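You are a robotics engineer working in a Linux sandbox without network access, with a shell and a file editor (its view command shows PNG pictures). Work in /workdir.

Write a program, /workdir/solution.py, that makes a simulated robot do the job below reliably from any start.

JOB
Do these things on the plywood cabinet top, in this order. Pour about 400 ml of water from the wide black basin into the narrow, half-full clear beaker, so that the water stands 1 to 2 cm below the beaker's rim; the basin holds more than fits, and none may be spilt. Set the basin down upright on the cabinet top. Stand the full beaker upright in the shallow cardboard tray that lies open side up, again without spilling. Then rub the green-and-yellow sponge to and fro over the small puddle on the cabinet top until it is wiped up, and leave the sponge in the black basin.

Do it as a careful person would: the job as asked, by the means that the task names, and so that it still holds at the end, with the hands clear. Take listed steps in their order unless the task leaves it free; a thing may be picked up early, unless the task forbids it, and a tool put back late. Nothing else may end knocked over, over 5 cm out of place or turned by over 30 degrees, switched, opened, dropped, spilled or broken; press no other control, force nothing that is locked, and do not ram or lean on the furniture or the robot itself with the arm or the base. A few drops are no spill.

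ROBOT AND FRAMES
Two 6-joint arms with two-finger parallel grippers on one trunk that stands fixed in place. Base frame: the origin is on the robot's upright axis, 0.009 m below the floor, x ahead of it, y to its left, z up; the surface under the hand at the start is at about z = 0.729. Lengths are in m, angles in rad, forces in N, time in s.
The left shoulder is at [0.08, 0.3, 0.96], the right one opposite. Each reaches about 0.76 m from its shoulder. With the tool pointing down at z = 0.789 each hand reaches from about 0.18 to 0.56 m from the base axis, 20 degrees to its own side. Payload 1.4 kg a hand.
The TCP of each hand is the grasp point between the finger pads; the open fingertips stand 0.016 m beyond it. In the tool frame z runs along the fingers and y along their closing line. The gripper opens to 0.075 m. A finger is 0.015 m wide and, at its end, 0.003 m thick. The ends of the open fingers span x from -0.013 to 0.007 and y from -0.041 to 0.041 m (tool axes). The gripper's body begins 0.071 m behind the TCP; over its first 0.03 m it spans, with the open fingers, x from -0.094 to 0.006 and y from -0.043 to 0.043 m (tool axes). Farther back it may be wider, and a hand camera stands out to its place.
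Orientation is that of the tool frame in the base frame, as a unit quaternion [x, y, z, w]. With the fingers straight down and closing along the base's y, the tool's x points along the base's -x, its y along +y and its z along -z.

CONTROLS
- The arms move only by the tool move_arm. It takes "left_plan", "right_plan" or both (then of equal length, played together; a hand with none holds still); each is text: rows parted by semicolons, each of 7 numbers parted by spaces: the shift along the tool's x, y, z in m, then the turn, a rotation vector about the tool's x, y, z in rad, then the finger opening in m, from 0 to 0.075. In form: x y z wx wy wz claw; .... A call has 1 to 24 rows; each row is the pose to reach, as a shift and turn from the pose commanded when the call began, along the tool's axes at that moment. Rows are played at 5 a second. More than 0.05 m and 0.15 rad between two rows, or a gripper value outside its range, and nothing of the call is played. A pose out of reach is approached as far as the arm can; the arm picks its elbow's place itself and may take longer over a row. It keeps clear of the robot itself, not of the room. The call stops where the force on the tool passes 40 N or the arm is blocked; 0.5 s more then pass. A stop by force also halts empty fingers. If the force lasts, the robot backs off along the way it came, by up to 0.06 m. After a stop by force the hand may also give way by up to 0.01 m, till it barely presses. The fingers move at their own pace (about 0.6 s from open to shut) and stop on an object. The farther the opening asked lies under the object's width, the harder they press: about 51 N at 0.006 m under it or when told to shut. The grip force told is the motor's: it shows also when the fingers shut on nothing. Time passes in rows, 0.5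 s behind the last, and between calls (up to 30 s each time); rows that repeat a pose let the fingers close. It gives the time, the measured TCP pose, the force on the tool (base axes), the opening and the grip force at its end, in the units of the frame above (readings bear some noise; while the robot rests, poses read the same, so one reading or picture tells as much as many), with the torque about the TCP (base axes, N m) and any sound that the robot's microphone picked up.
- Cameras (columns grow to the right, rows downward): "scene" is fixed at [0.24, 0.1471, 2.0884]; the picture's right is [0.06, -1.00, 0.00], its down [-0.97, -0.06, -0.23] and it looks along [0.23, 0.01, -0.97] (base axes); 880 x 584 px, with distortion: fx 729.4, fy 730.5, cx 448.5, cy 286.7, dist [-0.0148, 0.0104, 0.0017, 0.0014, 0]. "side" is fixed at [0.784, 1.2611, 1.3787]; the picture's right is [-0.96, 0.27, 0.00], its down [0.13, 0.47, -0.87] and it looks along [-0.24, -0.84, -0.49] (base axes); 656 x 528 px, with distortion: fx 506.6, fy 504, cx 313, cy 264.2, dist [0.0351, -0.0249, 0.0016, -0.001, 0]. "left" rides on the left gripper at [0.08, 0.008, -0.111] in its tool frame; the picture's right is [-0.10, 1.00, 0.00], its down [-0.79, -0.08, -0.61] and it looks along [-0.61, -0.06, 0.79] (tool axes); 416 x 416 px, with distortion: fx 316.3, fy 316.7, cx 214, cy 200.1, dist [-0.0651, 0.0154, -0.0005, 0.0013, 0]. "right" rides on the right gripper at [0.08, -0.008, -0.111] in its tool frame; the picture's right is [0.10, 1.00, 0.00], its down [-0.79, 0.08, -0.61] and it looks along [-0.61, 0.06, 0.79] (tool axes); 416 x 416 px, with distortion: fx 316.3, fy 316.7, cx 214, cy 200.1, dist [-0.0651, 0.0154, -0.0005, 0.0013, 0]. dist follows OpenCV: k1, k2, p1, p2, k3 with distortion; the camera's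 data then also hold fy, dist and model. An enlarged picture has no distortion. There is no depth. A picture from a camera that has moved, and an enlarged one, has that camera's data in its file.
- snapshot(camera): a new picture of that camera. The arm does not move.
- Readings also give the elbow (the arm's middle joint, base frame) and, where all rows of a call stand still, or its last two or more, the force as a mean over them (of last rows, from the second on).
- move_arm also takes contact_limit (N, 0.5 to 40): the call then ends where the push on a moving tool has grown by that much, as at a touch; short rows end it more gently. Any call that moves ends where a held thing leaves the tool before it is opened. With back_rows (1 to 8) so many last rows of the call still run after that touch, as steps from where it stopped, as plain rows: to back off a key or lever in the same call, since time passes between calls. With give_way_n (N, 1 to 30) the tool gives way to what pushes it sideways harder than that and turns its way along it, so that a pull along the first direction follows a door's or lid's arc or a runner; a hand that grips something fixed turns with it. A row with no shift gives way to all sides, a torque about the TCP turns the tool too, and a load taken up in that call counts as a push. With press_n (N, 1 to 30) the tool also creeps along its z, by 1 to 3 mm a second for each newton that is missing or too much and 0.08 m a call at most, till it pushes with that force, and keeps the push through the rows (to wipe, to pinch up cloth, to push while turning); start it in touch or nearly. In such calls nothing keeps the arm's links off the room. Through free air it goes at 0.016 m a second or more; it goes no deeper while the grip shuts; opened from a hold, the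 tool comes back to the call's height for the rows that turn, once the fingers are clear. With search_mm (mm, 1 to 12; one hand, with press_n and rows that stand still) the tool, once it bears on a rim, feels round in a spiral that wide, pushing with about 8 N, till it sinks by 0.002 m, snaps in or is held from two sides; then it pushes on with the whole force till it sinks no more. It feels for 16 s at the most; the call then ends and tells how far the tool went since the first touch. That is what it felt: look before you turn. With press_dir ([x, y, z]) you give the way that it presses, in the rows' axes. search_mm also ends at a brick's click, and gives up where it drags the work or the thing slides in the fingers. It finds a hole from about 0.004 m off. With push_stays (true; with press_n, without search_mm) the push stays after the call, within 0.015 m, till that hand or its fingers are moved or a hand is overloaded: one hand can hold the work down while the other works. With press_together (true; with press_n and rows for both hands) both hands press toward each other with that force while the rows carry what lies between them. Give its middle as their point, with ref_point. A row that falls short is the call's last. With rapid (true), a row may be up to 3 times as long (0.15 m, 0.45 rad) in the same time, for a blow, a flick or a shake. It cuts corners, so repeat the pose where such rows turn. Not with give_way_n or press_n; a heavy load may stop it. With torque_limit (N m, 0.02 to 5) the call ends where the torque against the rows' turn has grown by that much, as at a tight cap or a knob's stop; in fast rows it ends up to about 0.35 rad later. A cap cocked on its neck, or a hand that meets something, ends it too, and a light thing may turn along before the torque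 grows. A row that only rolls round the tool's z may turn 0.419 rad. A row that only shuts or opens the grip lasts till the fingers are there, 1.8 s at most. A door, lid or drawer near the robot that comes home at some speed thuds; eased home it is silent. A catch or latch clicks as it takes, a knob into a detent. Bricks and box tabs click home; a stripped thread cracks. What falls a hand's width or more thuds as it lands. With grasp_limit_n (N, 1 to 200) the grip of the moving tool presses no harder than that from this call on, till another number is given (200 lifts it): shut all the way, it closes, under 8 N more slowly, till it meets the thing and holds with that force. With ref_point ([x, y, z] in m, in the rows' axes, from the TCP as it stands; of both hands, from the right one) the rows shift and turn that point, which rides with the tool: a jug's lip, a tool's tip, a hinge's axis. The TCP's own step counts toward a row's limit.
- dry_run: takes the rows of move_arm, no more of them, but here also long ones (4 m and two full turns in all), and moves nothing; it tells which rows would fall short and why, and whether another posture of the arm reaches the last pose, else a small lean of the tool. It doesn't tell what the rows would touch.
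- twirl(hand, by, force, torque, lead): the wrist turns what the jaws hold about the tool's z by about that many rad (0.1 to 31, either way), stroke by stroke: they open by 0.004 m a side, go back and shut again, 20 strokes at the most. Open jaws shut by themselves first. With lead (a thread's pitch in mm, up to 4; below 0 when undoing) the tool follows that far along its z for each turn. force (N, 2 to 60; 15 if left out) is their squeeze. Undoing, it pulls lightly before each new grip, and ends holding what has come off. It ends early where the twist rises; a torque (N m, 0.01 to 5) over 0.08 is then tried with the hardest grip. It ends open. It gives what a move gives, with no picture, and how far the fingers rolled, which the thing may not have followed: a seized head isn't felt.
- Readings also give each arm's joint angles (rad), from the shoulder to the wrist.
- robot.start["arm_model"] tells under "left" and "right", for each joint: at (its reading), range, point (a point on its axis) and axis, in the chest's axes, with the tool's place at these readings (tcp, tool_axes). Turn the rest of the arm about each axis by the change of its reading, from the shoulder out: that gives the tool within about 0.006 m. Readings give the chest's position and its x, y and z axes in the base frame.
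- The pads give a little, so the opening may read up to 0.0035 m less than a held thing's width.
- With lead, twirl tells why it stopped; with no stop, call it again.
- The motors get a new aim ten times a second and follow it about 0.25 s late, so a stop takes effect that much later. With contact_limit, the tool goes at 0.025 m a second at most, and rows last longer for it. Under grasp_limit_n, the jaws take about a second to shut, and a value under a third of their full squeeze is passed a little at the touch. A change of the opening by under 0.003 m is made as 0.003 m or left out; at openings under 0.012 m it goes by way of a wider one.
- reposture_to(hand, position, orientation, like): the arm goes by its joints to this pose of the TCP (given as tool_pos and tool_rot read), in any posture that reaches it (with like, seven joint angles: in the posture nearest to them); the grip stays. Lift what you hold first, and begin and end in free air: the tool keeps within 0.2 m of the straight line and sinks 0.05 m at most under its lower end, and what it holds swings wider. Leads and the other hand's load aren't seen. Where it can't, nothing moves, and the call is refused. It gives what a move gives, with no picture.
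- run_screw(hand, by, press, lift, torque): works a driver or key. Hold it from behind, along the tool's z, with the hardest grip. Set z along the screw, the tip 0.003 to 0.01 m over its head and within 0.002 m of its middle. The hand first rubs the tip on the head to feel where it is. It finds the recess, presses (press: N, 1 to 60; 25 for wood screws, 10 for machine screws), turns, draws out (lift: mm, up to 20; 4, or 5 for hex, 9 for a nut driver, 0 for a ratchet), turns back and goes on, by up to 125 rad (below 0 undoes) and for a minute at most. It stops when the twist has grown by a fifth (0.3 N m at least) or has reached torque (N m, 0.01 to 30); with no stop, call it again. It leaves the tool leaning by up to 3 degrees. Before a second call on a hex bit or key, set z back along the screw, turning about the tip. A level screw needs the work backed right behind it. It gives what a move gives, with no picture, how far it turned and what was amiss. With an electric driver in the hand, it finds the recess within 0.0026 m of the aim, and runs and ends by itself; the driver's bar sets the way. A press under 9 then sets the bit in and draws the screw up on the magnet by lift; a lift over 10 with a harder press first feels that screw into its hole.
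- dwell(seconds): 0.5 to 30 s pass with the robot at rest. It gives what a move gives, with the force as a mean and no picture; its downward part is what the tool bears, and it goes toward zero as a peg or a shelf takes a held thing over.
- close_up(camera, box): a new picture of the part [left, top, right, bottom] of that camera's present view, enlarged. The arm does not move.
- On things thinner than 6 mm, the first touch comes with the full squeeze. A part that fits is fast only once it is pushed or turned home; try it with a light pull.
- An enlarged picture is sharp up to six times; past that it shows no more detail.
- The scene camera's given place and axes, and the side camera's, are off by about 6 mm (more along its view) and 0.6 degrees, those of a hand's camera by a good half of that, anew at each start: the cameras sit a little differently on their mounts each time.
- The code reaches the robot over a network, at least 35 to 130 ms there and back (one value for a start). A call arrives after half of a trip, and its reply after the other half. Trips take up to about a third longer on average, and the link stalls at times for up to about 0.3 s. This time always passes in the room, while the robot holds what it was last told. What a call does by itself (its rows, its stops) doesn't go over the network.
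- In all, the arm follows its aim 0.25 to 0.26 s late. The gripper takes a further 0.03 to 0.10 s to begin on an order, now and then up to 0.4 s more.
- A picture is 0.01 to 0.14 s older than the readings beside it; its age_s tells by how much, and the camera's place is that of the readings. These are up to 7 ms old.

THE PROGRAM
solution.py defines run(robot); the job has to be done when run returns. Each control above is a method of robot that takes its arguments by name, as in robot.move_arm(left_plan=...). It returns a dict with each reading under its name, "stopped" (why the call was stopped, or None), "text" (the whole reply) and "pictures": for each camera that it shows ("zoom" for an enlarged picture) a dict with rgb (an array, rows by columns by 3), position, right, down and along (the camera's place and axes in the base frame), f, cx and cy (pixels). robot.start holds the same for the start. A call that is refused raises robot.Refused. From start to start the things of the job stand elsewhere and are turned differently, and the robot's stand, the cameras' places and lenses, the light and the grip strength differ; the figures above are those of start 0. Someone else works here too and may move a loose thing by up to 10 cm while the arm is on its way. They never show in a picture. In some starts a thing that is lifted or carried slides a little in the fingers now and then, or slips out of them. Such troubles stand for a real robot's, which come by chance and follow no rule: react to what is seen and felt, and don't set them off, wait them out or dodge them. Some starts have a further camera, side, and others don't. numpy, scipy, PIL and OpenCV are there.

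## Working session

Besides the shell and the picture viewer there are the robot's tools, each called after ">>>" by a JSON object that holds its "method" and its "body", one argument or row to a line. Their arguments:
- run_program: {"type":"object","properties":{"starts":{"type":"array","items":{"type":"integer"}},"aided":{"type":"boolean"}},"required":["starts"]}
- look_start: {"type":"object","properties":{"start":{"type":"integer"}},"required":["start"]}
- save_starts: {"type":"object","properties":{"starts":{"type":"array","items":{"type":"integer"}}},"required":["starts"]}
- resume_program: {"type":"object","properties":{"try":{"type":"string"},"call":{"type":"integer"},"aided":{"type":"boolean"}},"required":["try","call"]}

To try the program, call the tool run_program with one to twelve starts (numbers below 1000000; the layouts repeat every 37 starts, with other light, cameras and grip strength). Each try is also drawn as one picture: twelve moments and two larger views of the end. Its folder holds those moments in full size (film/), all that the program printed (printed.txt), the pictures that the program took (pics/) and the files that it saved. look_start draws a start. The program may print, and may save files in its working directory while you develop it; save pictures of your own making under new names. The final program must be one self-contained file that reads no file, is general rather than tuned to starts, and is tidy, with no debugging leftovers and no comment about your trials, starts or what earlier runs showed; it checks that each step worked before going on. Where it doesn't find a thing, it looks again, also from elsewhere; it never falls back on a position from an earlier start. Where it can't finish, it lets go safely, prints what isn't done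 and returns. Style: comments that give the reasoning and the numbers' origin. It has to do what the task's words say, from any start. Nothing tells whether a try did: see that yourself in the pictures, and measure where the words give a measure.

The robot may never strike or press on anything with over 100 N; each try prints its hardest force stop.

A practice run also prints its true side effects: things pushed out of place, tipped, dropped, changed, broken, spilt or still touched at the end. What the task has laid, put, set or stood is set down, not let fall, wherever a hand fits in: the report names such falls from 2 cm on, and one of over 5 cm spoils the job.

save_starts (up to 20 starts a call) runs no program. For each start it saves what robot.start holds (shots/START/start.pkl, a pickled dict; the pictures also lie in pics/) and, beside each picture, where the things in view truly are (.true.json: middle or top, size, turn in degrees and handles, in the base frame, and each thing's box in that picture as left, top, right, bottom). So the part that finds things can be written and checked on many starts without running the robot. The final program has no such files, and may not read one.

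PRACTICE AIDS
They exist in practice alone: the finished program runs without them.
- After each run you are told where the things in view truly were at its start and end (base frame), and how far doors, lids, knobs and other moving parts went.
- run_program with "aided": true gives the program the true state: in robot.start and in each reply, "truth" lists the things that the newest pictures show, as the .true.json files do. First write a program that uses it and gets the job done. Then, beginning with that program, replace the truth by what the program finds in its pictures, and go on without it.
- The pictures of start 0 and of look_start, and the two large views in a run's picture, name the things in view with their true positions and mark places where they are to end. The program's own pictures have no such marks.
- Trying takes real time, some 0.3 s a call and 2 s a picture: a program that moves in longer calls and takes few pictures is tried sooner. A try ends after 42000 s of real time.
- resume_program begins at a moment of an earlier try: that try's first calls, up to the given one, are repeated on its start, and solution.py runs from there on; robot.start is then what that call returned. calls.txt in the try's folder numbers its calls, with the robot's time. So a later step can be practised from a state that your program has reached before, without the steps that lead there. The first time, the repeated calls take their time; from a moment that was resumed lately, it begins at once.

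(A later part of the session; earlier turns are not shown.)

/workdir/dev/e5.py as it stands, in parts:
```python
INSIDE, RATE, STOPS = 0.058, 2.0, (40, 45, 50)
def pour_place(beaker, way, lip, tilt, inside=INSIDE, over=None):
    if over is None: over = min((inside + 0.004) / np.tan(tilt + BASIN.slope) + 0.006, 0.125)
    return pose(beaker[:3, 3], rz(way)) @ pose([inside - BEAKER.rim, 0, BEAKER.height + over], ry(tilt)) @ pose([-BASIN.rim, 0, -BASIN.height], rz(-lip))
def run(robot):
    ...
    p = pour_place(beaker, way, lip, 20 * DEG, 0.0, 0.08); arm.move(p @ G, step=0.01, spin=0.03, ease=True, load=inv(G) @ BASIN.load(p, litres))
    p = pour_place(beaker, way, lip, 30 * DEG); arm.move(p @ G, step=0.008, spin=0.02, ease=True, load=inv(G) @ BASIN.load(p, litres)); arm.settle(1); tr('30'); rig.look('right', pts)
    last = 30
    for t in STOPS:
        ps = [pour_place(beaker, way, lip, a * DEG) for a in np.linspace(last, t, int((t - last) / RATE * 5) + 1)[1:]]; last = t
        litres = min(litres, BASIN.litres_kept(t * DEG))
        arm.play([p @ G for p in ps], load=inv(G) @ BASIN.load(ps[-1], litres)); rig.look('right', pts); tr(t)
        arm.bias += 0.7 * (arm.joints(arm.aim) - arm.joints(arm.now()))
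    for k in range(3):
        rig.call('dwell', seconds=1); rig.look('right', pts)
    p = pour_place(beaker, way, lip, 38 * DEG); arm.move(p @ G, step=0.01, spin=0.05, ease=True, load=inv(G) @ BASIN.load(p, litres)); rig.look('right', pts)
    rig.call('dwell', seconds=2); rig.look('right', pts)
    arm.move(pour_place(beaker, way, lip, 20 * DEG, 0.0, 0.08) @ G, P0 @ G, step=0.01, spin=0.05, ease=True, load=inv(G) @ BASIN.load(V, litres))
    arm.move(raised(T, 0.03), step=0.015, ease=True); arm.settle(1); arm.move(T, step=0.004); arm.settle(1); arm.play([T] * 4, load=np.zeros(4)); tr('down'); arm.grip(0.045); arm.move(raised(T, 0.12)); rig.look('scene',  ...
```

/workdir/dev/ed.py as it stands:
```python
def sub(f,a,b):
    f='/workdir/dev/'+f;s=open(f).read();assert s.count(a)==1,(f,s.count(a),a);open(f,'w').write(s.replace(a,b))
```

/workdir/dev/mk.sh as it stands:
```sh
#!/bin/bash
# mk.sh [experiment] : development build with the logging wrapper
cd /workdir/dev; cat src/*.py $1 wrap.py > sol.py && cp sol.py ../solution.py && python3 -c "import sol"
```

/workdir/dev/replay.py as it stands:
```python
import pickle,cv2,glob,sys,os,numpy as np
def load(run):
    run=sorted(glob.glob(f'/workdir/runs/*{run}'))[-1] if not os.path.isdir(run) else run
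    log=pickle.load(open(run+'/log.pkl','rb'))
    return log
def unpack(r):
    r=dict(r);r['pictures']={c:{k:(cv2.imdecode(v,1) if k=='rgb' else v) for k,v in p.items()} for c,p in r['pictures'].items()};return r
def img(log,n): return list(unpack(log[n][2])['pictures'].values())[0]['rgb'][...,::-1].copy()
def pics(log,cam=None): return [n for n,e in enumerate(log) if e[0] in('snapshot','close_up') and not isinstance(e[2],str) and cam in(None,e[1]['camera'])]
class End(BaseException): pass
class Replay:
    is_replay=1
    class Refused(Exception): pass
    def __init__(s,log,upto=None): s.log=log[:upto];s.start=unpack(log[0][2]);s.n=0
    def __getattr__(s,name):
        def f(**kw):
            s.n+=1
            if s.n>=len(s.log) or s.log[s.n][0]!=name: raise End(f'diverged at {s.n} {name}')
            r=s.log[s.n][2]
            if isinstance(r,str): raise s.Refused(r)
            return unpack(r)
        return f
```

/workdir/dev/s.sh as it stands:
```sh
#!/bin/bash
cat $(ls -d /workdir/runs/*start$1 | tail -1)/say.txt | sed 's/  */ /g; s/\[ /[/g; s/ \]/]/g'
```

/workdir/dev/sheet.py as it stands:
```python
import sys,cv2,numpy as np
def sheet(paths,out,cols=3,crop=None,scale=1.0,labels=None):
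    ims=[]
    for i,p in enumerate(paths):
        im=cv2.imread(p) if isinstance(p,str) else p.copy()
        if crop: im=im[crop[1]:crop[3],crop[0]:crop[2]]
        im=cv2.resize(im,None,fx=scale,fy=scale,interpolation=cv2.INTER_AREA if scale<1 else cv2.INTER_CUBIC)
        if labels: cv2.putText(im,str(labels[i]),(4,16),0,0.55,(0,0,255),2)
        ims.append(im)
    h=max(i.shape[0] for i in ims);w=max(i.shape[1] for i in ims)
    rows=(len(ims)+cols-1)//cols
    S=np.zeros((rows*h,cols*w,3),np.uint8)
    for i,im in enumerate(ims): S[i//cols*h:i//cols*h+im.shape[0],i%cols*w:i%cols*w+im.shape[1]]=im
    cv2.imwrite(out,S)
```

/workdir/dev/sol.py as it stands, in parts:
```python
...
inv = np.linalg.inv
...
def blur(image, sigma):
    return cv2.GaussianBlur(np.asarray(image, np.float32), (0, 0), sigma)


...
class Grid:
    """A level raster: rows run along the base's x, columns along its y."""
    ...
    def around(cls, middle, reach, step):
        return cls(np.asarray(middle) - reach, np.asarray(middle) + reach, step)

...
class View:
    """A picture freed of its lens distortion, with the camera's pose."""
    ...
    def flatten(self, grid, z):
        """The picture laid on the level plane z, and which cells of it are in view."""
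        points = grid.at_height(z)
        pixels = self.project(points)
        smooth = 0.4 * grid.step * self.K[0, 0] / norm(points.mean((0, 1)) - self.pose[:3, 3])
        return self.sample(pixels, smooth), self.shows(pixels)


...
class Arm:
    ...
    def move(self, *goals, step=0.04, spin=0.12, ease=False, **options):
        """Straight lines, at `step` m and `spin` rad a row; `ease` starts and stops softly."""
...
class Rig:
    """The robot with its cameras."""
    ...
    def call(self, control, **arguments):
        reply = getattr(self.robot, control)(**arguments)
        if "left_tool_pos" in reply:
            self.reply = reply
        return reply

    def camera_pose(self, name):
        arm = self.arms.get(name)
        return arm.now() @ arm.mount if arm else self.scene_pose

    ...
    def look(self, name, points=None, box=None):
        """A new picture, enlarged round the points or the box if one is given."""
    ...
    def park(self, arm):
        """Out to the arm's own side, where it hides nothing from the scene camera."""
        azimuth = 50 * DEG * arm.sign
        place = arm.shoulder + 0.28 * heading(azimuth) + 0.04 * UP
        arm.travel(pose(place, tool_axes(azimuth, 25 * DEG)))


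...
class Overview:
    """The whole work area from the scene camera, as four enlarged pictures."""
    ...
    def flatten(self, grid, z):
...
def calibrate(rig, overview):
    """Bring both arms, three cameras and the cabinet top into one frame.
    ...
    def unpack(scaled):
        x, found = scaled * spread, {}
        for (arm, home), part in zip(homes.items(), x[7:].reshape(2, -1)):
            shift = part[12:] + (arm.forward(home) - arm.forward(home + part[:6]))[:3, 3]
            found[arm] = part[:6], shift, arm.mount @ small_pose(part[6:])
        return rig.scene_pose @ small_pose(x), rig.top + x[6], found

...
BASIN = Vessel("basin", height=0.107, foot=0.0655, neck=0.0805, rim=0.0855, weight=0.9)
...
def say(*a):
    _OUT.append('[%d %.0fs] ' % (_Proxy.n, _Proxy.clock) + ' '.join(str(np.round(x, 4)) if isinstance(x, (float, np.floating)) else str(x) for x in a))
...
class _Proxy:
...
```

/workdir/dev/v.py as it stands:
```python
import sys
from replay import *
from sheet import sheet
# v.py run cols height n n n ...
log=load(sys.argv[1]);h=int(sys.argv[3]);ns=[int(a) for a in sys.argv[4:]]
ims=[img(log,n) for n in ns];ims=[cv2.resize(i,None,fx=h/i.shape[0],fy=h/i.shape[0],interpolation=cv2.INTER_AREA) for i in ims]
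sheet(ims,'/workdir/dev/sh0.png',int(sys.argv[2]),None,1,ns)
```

```bash
cd /workdir/dev; ./s.sh 19 | tail -n +4; python3 v.py start19 4 416 $(python3 -c "
from replay import *
log=load('start19'); print(*[n for n in pics(log,'right') if n>52][:8])")
```

```text
[31 54s] margin 0.3023 pour -130.0 -135.0 0.4867
[31 54s] watch (-70, 10, 75, 0.28, np.float64(0.3940205996359474), np.float64(0.042356472312112155))
[42 68s] shut dp [3. -4. 2.] dr [-0.9 -1. 0.] bias [-0.1 0.8 0.2 -0.1 -0.1 0.] F [-3.6 1.5 1.5] ('inhand', array([-1., 1., 6.]), 2, -113.0)
[45 72s] up dp [-2. -1. -20.] dr [-0.1 0.9 0.5] bias [-0.1 0.8 0.2 -0.1 -0.1 0.] F [-4.4 1.1 -9.5] ('inhand', array([-3., 2., 2.]), 1, -116.0)
[47 74s] settled dp [1. -1. 2.] dr [-0.1 -0.5 -0.1] bias [0.1 -0.7 -0. 1.1 0.2 0.7] F [7.3 -1.9 -7.5] ('inhand', array([-2., 3., 2.]), 1, -117.0)
[54 91s] 30 dp [1. 1. 1.] dr [0.1 -0. 0.] bias [-0.2 -0.8 0.5 0.4 -0.5 0.6] F [1.5 -1.5 -6.2] ('inhand', array([-1., 3., 1.]), 30, -144.0)
[58 97s] 40 dp [-2. 2. -1.] dr [0.5 0.8 0.1] bias [-0.2 -0.8 0.5 0.4 -0.5 0.6] F [3.8 -3.5 -6.9] ('inhand', array([-1., 3., 2.]), 40, -146.0)
[60 100s] 45 dp [-2. 0. 2.] dr [0.4 0.3 -0.2] bias [-0.3 -0.7 0.5 -0.5 -0.5 0.7] F [2.3 -1. -3.7] ('inhand', array([-0., 2., 3.]), 45, -147.0)
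[62 103s] 50 dp [-1. 1. 10.] dr [-0.4 -0.5 0.1] bias [-0.2 -0.4 0.5 -1. -0.6 0.6] F [0.7 0.4 -2.9] ('inhand', array([0., 3., 3.]), 50, -148.0)
[79 128s] down dp [-1. 2. -2.] dr [0.3 -0. 0.2] bias [0.1 0.8 1. -0.6 -0.4 0.1] F [4.5 -2. 2.6] ('inhand', array([-1., 0., 6.]), 1, -117.0)
```

View /workdir/dev/sh0.png

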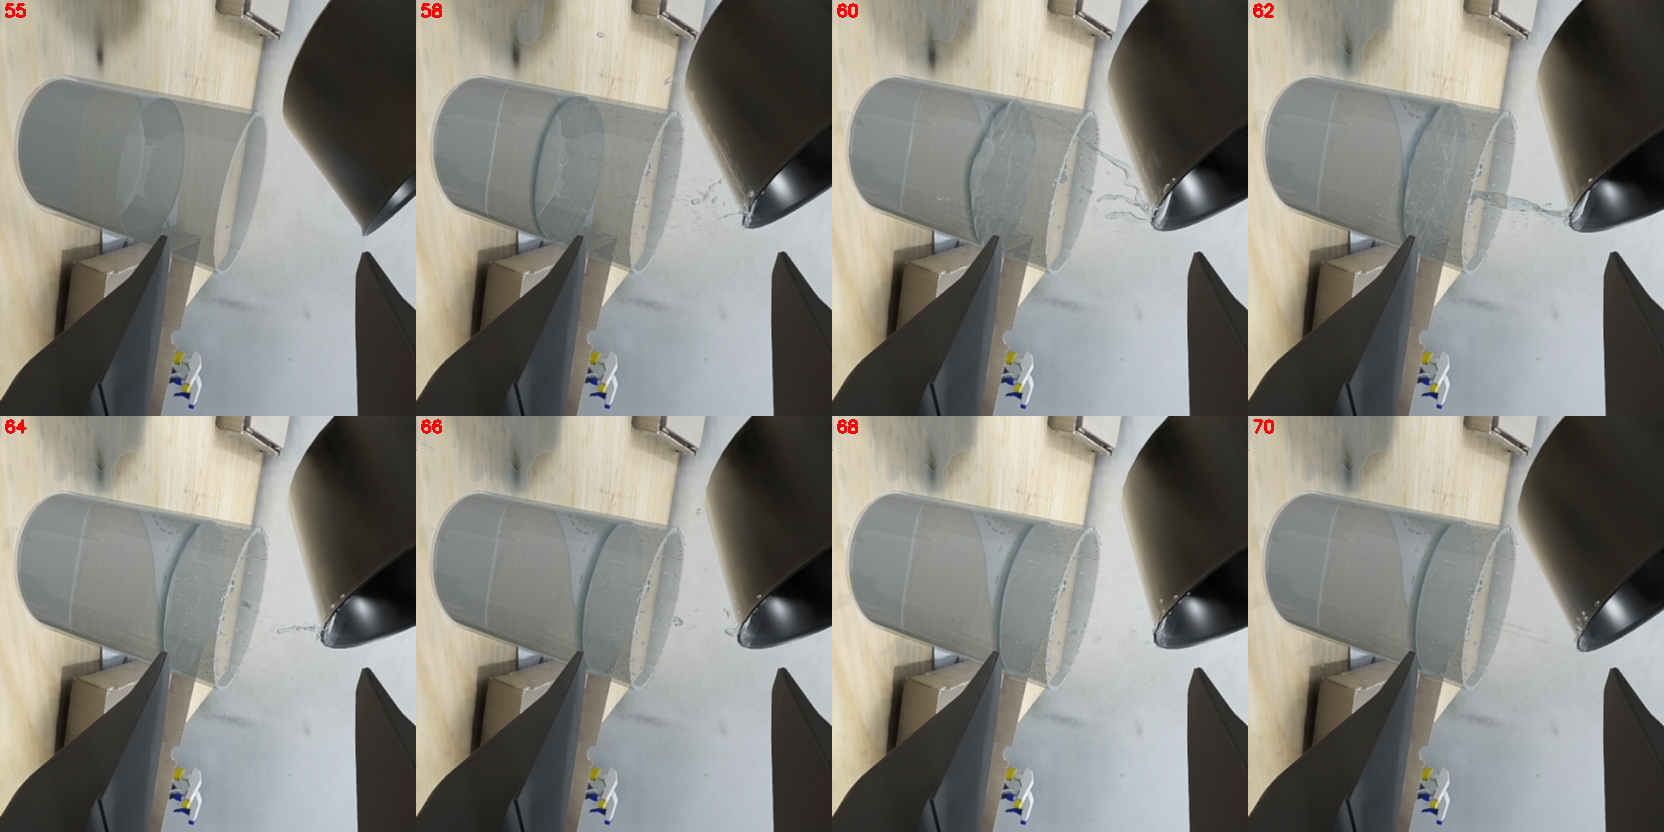

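```bash
cd /workdir/dev; cat > up.py <<'EOF'
import sys
from replay import *
from sheet import sheet
import sol
# up.py run cols scale crop(l,t,r,b) n n ... : pictures turned upright
log=load(sys.argv[1]);ims=[];ns=[int(a) for a in sys.argv[5:]]
for n in ns:
    p=list(unpack(log[n][2])['pictures'].values())[0];im=p['rgb'][...,::-1].copy()
    a=np.degrees(np.arctan2(p['right'][2],-p['down'][2]))
    h,w=im.shape[:2];ims.append(cv2.warpAffine(im,cv2.getRotationMatrix2D((w/2,h/2),a,1),(w,h),flags=cv2.INTER_CUBIC))
sheet(ims,'sh0.png',int(sys.argv[2]),eval(sys.argv[4]),float(sys.argv[3]),ns)
EOF
python3 up.py start19 3 2.0 90,0,360,230 58 60 66
```

```text
(no output)
```

View /workdir/dev/sh0.png

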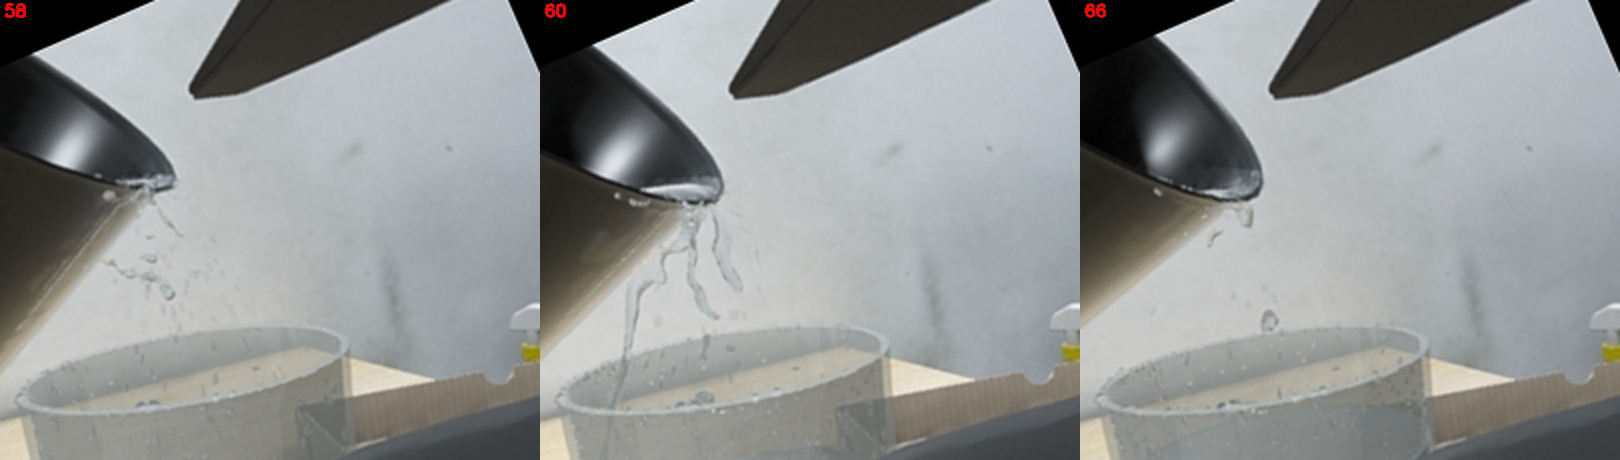

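```bash
cd /workdir/dev; python3 - <<'EOF'
from replay import *
from sheet import sheet
import sol
log=load('start19'); print(pics(log,'left'),pics(log,'scene'))
ims=[]
for n in (36,43,48): ims.append(cv2.resize(img(log,n),(560,560),interpolation=cv2.INTER_CUBIC))
g=sol.Grid.around([0.686,0.126],0.112,0.0004)
best=None
for n in pics(log,'scene')[:4]:
    v=sol.View(list(unpack(log[n][2])['pictures'].values())[0]); f,s=v.flatten(g,0.834)
    best=f*s[...,None] if best is None else np.where(s[...,None],f,best)
ims.append(np.uint8(255*(best/255)**0.5)[...,::-1].copy())
sheet(ims,'sh0.png',4)
EOF
```

```text
[20, 22, 24, 27, 29, 36, 43, 48] [3, 4, 5, 6, 31, 82]
```

View /workdir/dev/sh0.png

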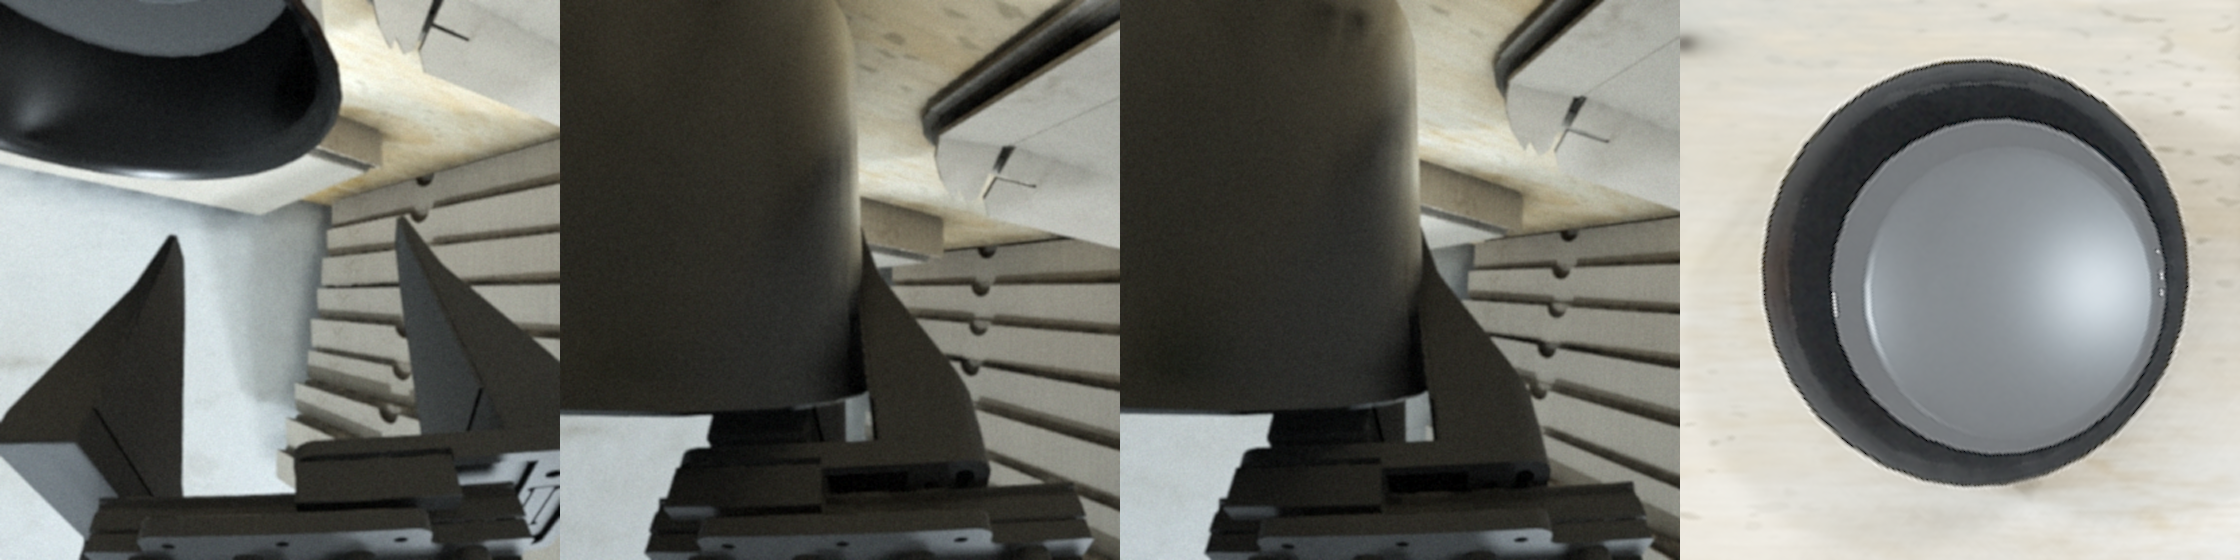

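```bash
cd /workdir/dev; python3 - <<'EOF'
from ed import sub
sub('e5.py','INSIDE, RATE, STOPS = 0.058, 2.0, (40, 45, 50)','INSIDE, RATE, STOPS = 0.058, 10.0, (52,)')
sub('e5.py',"""    for k in range(3):
        rig.call('dwell', seconds=1); rig.look('right', pts)
""","""    for k in range(4):
        rig.look('right', pts); say(_Proxy.clock)
""")
sub('e5.py',"np.tan(tilt + BASIN.slope) + 0.006","np.tan(tilt + BASIN.slope) + 0.000")
sub('e5.py',"arm.move(p @ G, step=0.01, spin=0.05, ease=True, load=inv(G) @ BASIN.load(p, litres)); rig.look('right', pts)","arm.move(p @ G, step=0.03, spin=0.07, load=inv(G) @ BASIN.load(p, litres)); rig.look('right', pts)")
EOF
./mk.sh e5.py
```

```text
(no output)
```

>>> {"method": "run_program", "body": {
  "starts": [19],
  "aided": true
}}

```text
start 19: the program ran to its end; ended at 116 s after 75 calls; force stops 0; side effects: sponge was laid on the spill, not wiped over it; picture: runs/010_start19/film.png
truly, at the start (base frame, m): black plastic basin middle [0.686, 0.126, 0.781], turned -115.0 degrees; milky plastic beaker middle [0.529, -0.079, 0.797], turned 28.0 degrees; plywood cabinet top top [0.728, 0.196, 0.727], turned -90.0 degrees; hollow top [0.595, -0.356, 0.731], turned -15.0 degrees; sponge middle [0.447, 0.178, 0.744]; left side wall middle [0.483, -0.327, 0.747], turned to 82.4 degrees (shut 90.0, open 0.0); near end wall middle [0.352, 0.364, 0.738], turned to -8.5 degrees (shut 90.0, open 0.0); near left corner tab middle [0.362, 0.238, 0.738], turned to 0.0 degrees (shut 92.0, open 0.0); near end wall middle [0.351, 0.361, 0.733], turned to 0.0 degrees (shut 90.0, open 0.0); near left corner tab middle [0.363, 0.236, 0.733], turned to -0.0 degrees (shut 92.0, open 0.0); near end wall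 middle [0.352, 0.362, 0.731], turned to 0.0 degrees (shut 90.0, open 0.0); near left corner tab middle [0.361, 0.236, 0.731], turned to -0.0 degrees (shut 92.0, open 0.0); near left corner tab middle [0.358, 0.239, 0.728], turned to 0.0 degrees (shut 92.0, open 0.0); near end wall middle [0.349, 0.365, 0.728], turned to 0.0 degrees (shut 90.0, open 0.0); left side wall middle [0.528, 0.246, 0.738], turned to -8.5 degrees (shut 90.0, open 0.0); flat tray blank middle [0.521, 0.373, 0.735], turned 93.0 degrees
truly, at the end (base frame, m): black plastic basin middle [0.698, 0.129, 0.781], turned -113.0 degrees; milky plastic beaker middle [0.529, -0.079, 0.797], turned 28.0 degrees; plywood cabinet top top [0.728, 0.196, 0.727], turned -90.0 degrees; hollow top [0.595, -0.356, 0.731], turned -15.0 degrees; sponge middle [0.447, 0.178, 0.744]; far left corner tab middle [0.69, 0.258, 0.747], turned to -46.0 degrees (shut 92.0, open 0.0); far left corner tab middle [0.694, 0.251, 0.731], turned to -0.0 degrees (shut 92.0, open 0.0); far left corner tab middle [0.695, 0.258, 0.733], turned to -0.0 degrees (shut 92.0, open 0.0); left side wall middle [0.528, 0.246, 0.738], turned to -8.5 degrees (shut 90.0, open 0.0); left side wall middle [0.529, 0.245, 0.733], turned to -0.0 degrees (shut 90.0, open 0.0); left side wall middle [0.528, 0.242, 0.731], turned to -0.0 degrees (shut 90.0, open 0.0); left side wall middle [0.821, 0.195, 0.746], turned to 82.4 degrees (shut 90.0, open 0.0); right side wall middle [0.828, 0.193, 0.749], turned to 89.5 degrees (shut 90.0, open 0.0); far end wall middle [0.684, 0.383, 0.749], turned to -46.0 degrees (shut 90.0, open 0.0); far end wall middle [0.691, 0.377, 0.731], turned to 0.0 degrees (shut 90.0, open 0.0); far end wall middle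 [0.69, 0.384, 0.733], turned to 0.0 degrees (shut 90.0, open 0.0)
truly, parts that move: left side wall turns from 90 (shut) to 0 (open) degrees: 82.4 at the start, 82.4 to 82.4 on the way, 82.4 at the end; near end wall turns from 90 (shut) to 0 (open) degrees: -8.5 at the start, -8.5 to -8.5 on the way, -8.5 at the end; near left corner tab turns from 92 (shut) to 0 (open) degrees: 0 at the start, 0 to 0 on the way, 0 at the end; near end wall turns from 90 (shut) to 0 (open) degrees: 0 at the start, 0 to 0 on the way, 0 at the end; near left corner tab turns from 92 (shut) to 0 (open) degrees: -0 at the start, -0 to -0 on the way, -0 at the end; near end wall turns from 90 (shut) to 0 (open) degrees: 0 at the start, 0 to 0 on the way, 0 at the end; near left corner tab turns from 92 (shut) to 0 (open) degrees: -0 at the start, -0 to -0 on the way, -0 at the end; near left corner tab turns from 92 (shut) to 0 (open) degrees: 0 at the start, 0 to 0 on the way, 0 at the end
```

```bash
cd /workdir/dev; ./s.sh 19 | tail -n +9; python3 up.py start19 4 1.0 None $(python3 -c "
from replay import *
log=load('start19'); print(*[n for n in pics(log,'right') if n>52][:8])")
```

```text
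[54 91s] 30 dp [1. 1. 2.] dr [-0.1 -0.1 -0.1] bias [-0.1 -0.9 0.4 0.3 -0.2 0.7] F [0.1 0. -7.] ('inhand', array([4., 1., -10.]), 35, -143.0)
[57 94s] 52 dp [-2. 3. 12.] dr [-0. 0. -0.3] bias [-0.1 -0.9 0.4 0.3 -0.2 0.7] F [1.1 -1.7 -0.6] ('inhand', array([6., -0., -8.]), 57, -150.0)
[58 94s] 93.8
[59 94s] 93.8
[60 94s] 93.8
[61 94s] 93.8
[72 113s] down dp [7. -1. 14.] dr [-1. -1.9 0.2] bias [0.1 1.9 0.2 1.1 -0.5 0.1] F [-2.1 0.2 6.7] ('inhand', array([5., -2., -6.]), 8, -115.0)
```

View /workdir/dev/sh0.png

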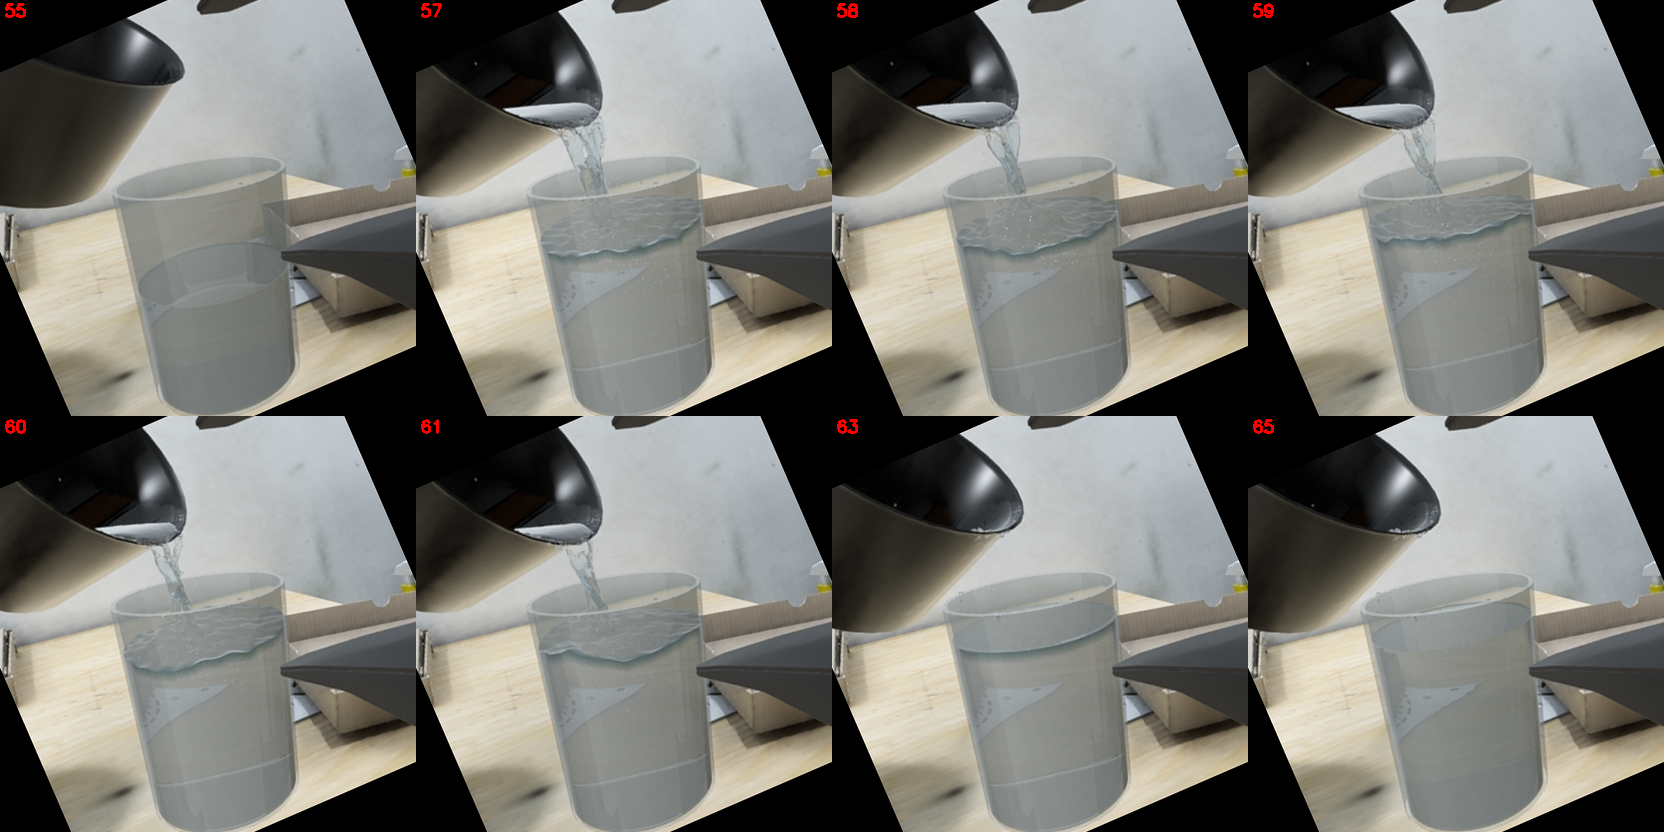

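```bash
cd /workdir/dev; ./s.sh 19 | sed -n 6,8p; cat > shots.py <<'EOF'
import pickle,json,glob,numpy as np,sol
def shot(n):
    s=pickle.load(open(f'/workdir/shots/{n}/start.pkl','rb'))
    tr={}
    for f in sorted(glob.glob(f'/workdir/shots/{n}/pics/*.true.json')):
        for t in json.load(open(f))['things']: tr.setdefault(t['name'].split()[-1],t)
    return s,tr
EOF
python3 - <<'EOF'
from shots import *
from sheet import sheet
ims=[]
for n in range(0,12):
    s,tr=shot(n); v=sol.View(s['pictures']['scene']); g=sol.Grid(sol.WORK_LOW,sol.WORK_HIGH,0.0024)
    f,m=v.flatten(g,tr['top']['top'][2]); ims.append(np.uint8(f*m[...,None])[::-1,::-1,::-1].copy())
sheet(ims,'sh0.png',4,labels=range(12))
EOF
```

```text
[42 69s] shut dp [5. -4. 3.] dr [-1.1 -1.2 0.1] bias [-0.1 0.7 0. -0.4 -0.4 0.1] F [-2.7 1.8 0.7] ('inhand', array([-2., 1., 6.]), 2, -112.0)
[45 73s] up dp [-0. -1. -17.] dr [0.1 0.4 0.6] bias [-0.1 0.7 0. -0.4 -0.4 0.1] F [0. 0.5 -9.2] ('inhand', array([-3., 3., 1.]), 1, -115.0)
[47 74s] settled dp [1. -1. 0.] dr [-0.1 -0.4 0.1] bias [0.2 -0.9 -0.1 1. 0.1 0.7] F [2.2 -1.9 -8.] ('inhand', array([-3., 3., 2.]), 1, -116.0)
```

View /workdir/dev/sh0.png

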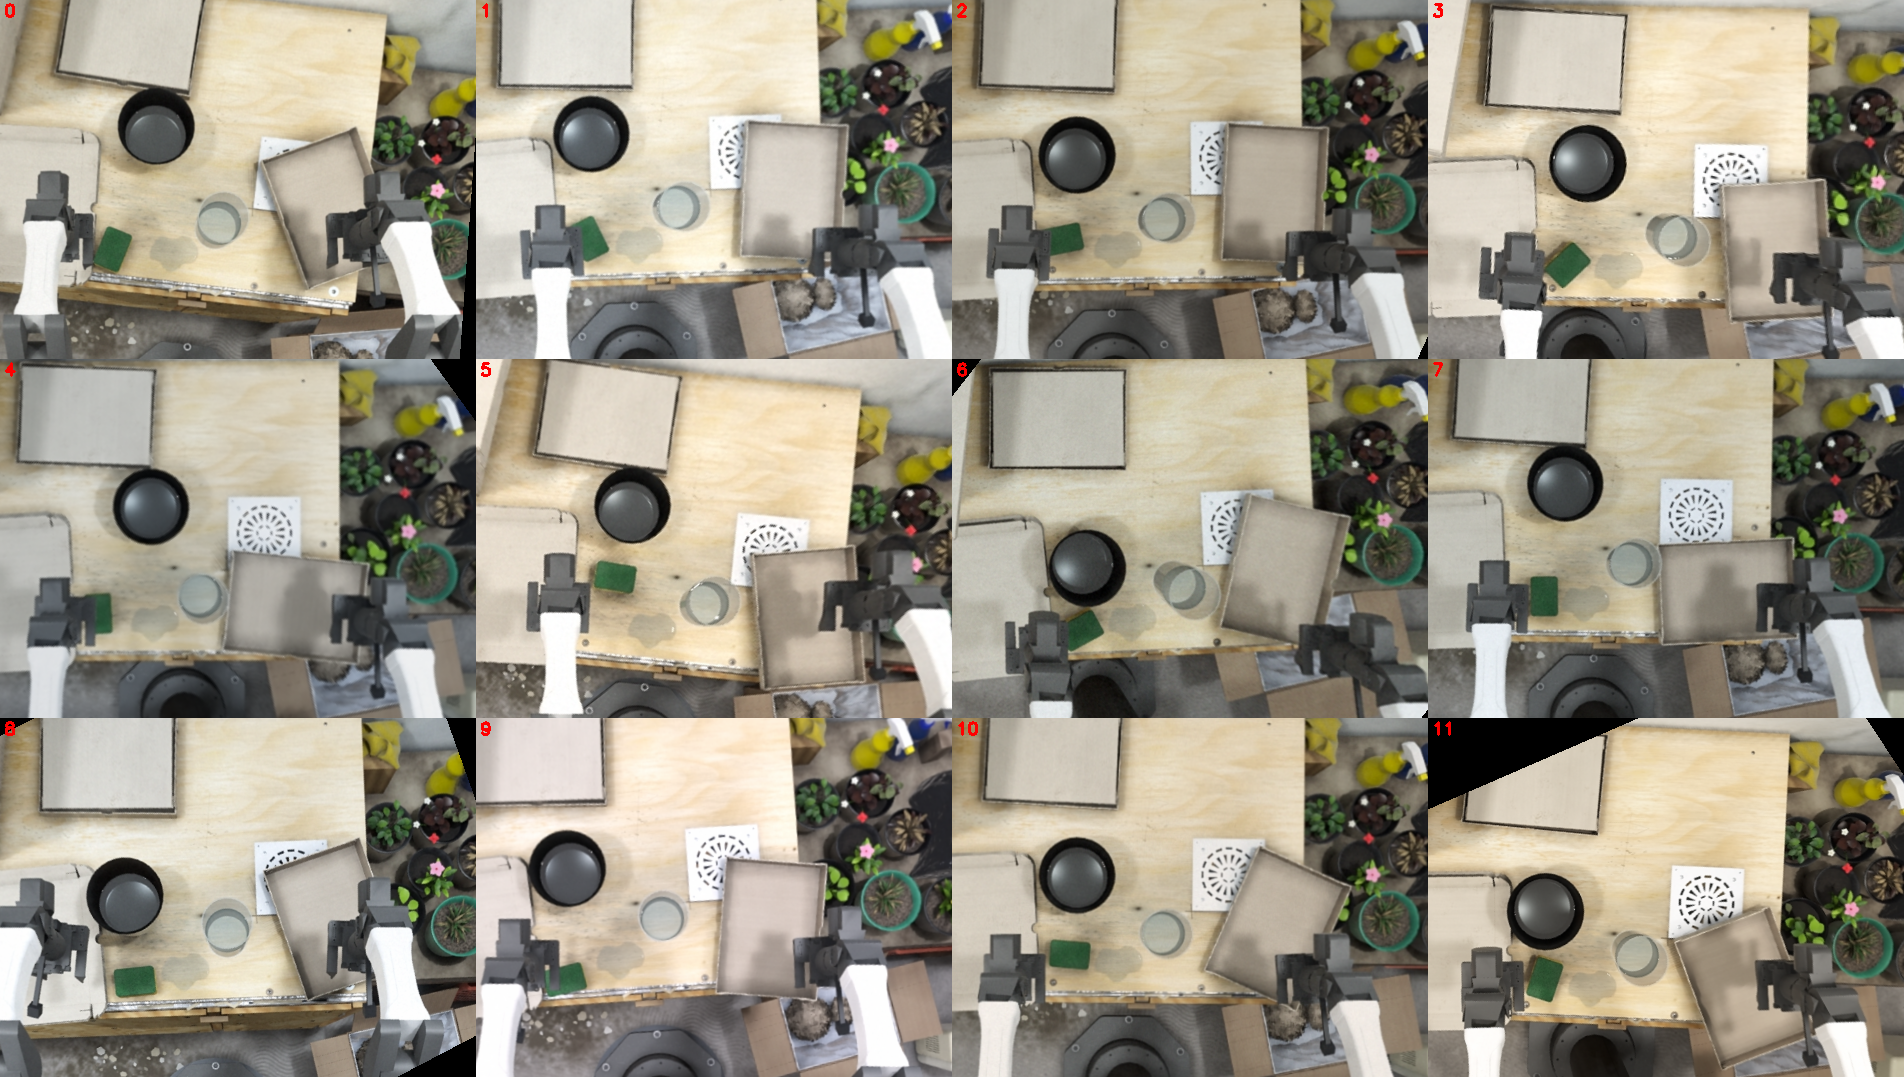

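```bash
cd /workdir/dev; python3 - <<'EOF'
from shots import *
from sheet import sheet
import cv2
ims=[]
for n in (4,6,9,22):
    s,tr=shot(n); v=sol.View(s['pictures']['scene']); g=sol.Grid([0.25,-0.6],[0.85,0.35],0.002)
    f,m=v.flatten(g,tr['top']['top'][2]); L=np.log(sol.blur(f,1.2)+10)
    ims.append([np.uint8(f)[::-1,::-1,::-1].copy()]+[cv2.applyColorMap(np.uint8(np.clip(x,0,1)*255)[::-1,::-1].copy(),cv2.COLORMAP_TURBO) for x in ((L[...,0]-L[...,2]+0.1)/0.6,(L[...,0]+L[...,2]*0.45-1.45*L[...,1]+0.07)/0.14)])
sheet([i[k] for k in range(3) for i in ims],'sh0.png',4)
EOF
```

```text
(no output)
```

View /workdir/dev/sh0.png

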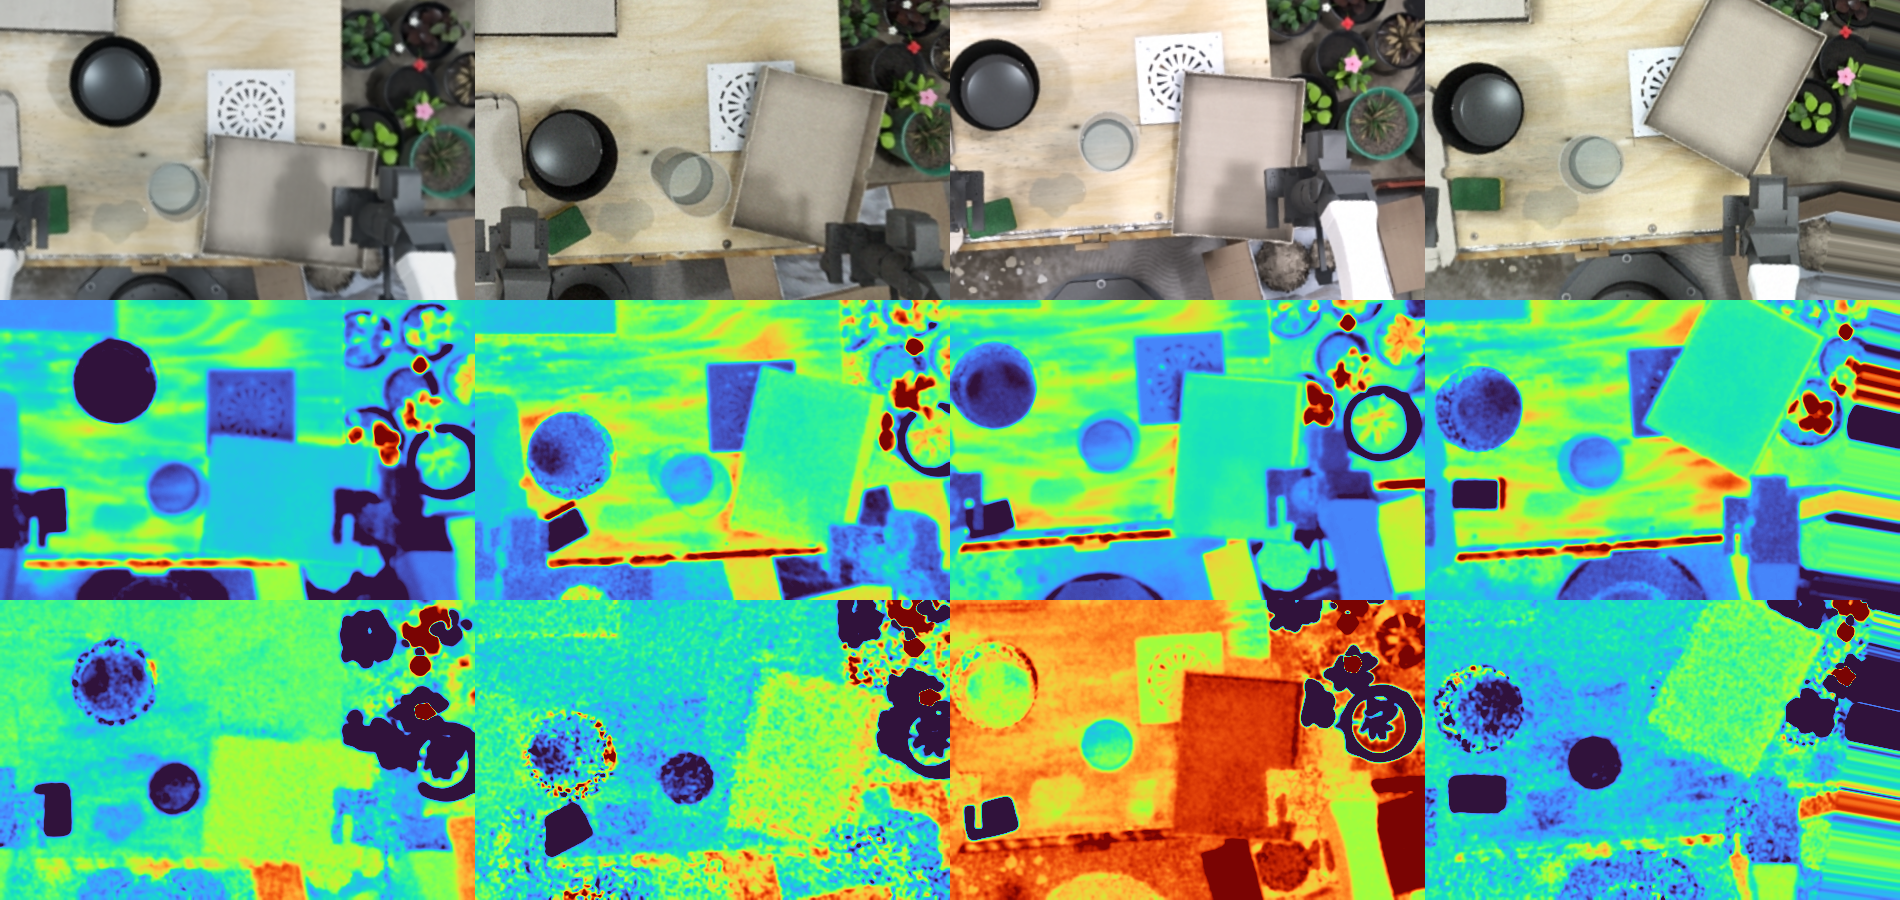

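```bash
cd /workdir/dev; ls ../runs; cat > rigs.py <<'EOF'
from replay import *
import sol
def rig_of(run):
    """calibrated rig + first overview of a logged run"""
    log=load(run); r=Replay(log); rig=sol.Rig(r); sol._Proxy.truth=None
    rig.park(rig.left); rig.park(rig.right); ov=sol.Overview(rig); sol.calibrate(rig,ov)
    return log,rig,ov
def view_of(log,rig,n):
    r=unpack(log[n][2]); v=sol.View(list(r['pictures'].values())[0])
    k=n
    while isinstance(log[k][2],str) or 'left_tool_pos' not in log[k][2]: k-=1
    rig.reply=log[k][2]; v.pose=rig.camera_pose(log[n][1]['camera']); return v
def tru(log,name,n=None):
    for k in (range(len(log)) if n is None else range(n,-1,-1)):
        for t in (not isinstance(log[k][2],str) and log[k][2].get('truth')) or []:
            if name in t['name']: return t
EOF
python3 - <<'EOF'
from rigs import *
from sheet import sheet
ims=[]
for run in ('start13','010_start19','start35'):
    log,rig,ov=rig_of(run)
    K=np.array(tru(log,'beaker')['centre'][:2]);B=np.array(tru(log,'basin')['centre'][:2]);S=np.array(tru(log,'sponge')['centre'][:2]);H=np.array(tru(log,'hollow')['top'][:2])
    for c,r,z in ((K,0.1,0.14),(B,0.11,0.107),((K+S)/2-[0.03,0],0.16,0),(H,0.21,0.037)):
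        f,m=ov.flatten(sol.Grid.around(c,r,r/190),rig.top+z); ims.append(np.uint8(f)[::-1,::-1,::-1].copy())
sheet(ims,'sh0.png',4)
EOF
```

```text
003_start13
004_start19
005_start19
005_start35
006_start19
007_start13
008_start19
009_start19
010_start19Traceback (most recent call last):
  File "<stdin>", line 5, in <module>
  File "/workdir/dev/rigs.py", line 5, in rig_of
    log=load(run); r=Replay(log); rig=sol.Rig(r); sol._Proxy.truth=None
                     ~~~~~~^^^^^
  File "/workdir/dev/replay.py", line 14, in __init__
    def __init__(s,log,upto=None): s.log=log[:upto];s.start=unpack(log[0][2]);s.n=0
                                                                   ~~~~~~^^^
KeyError: 2
```

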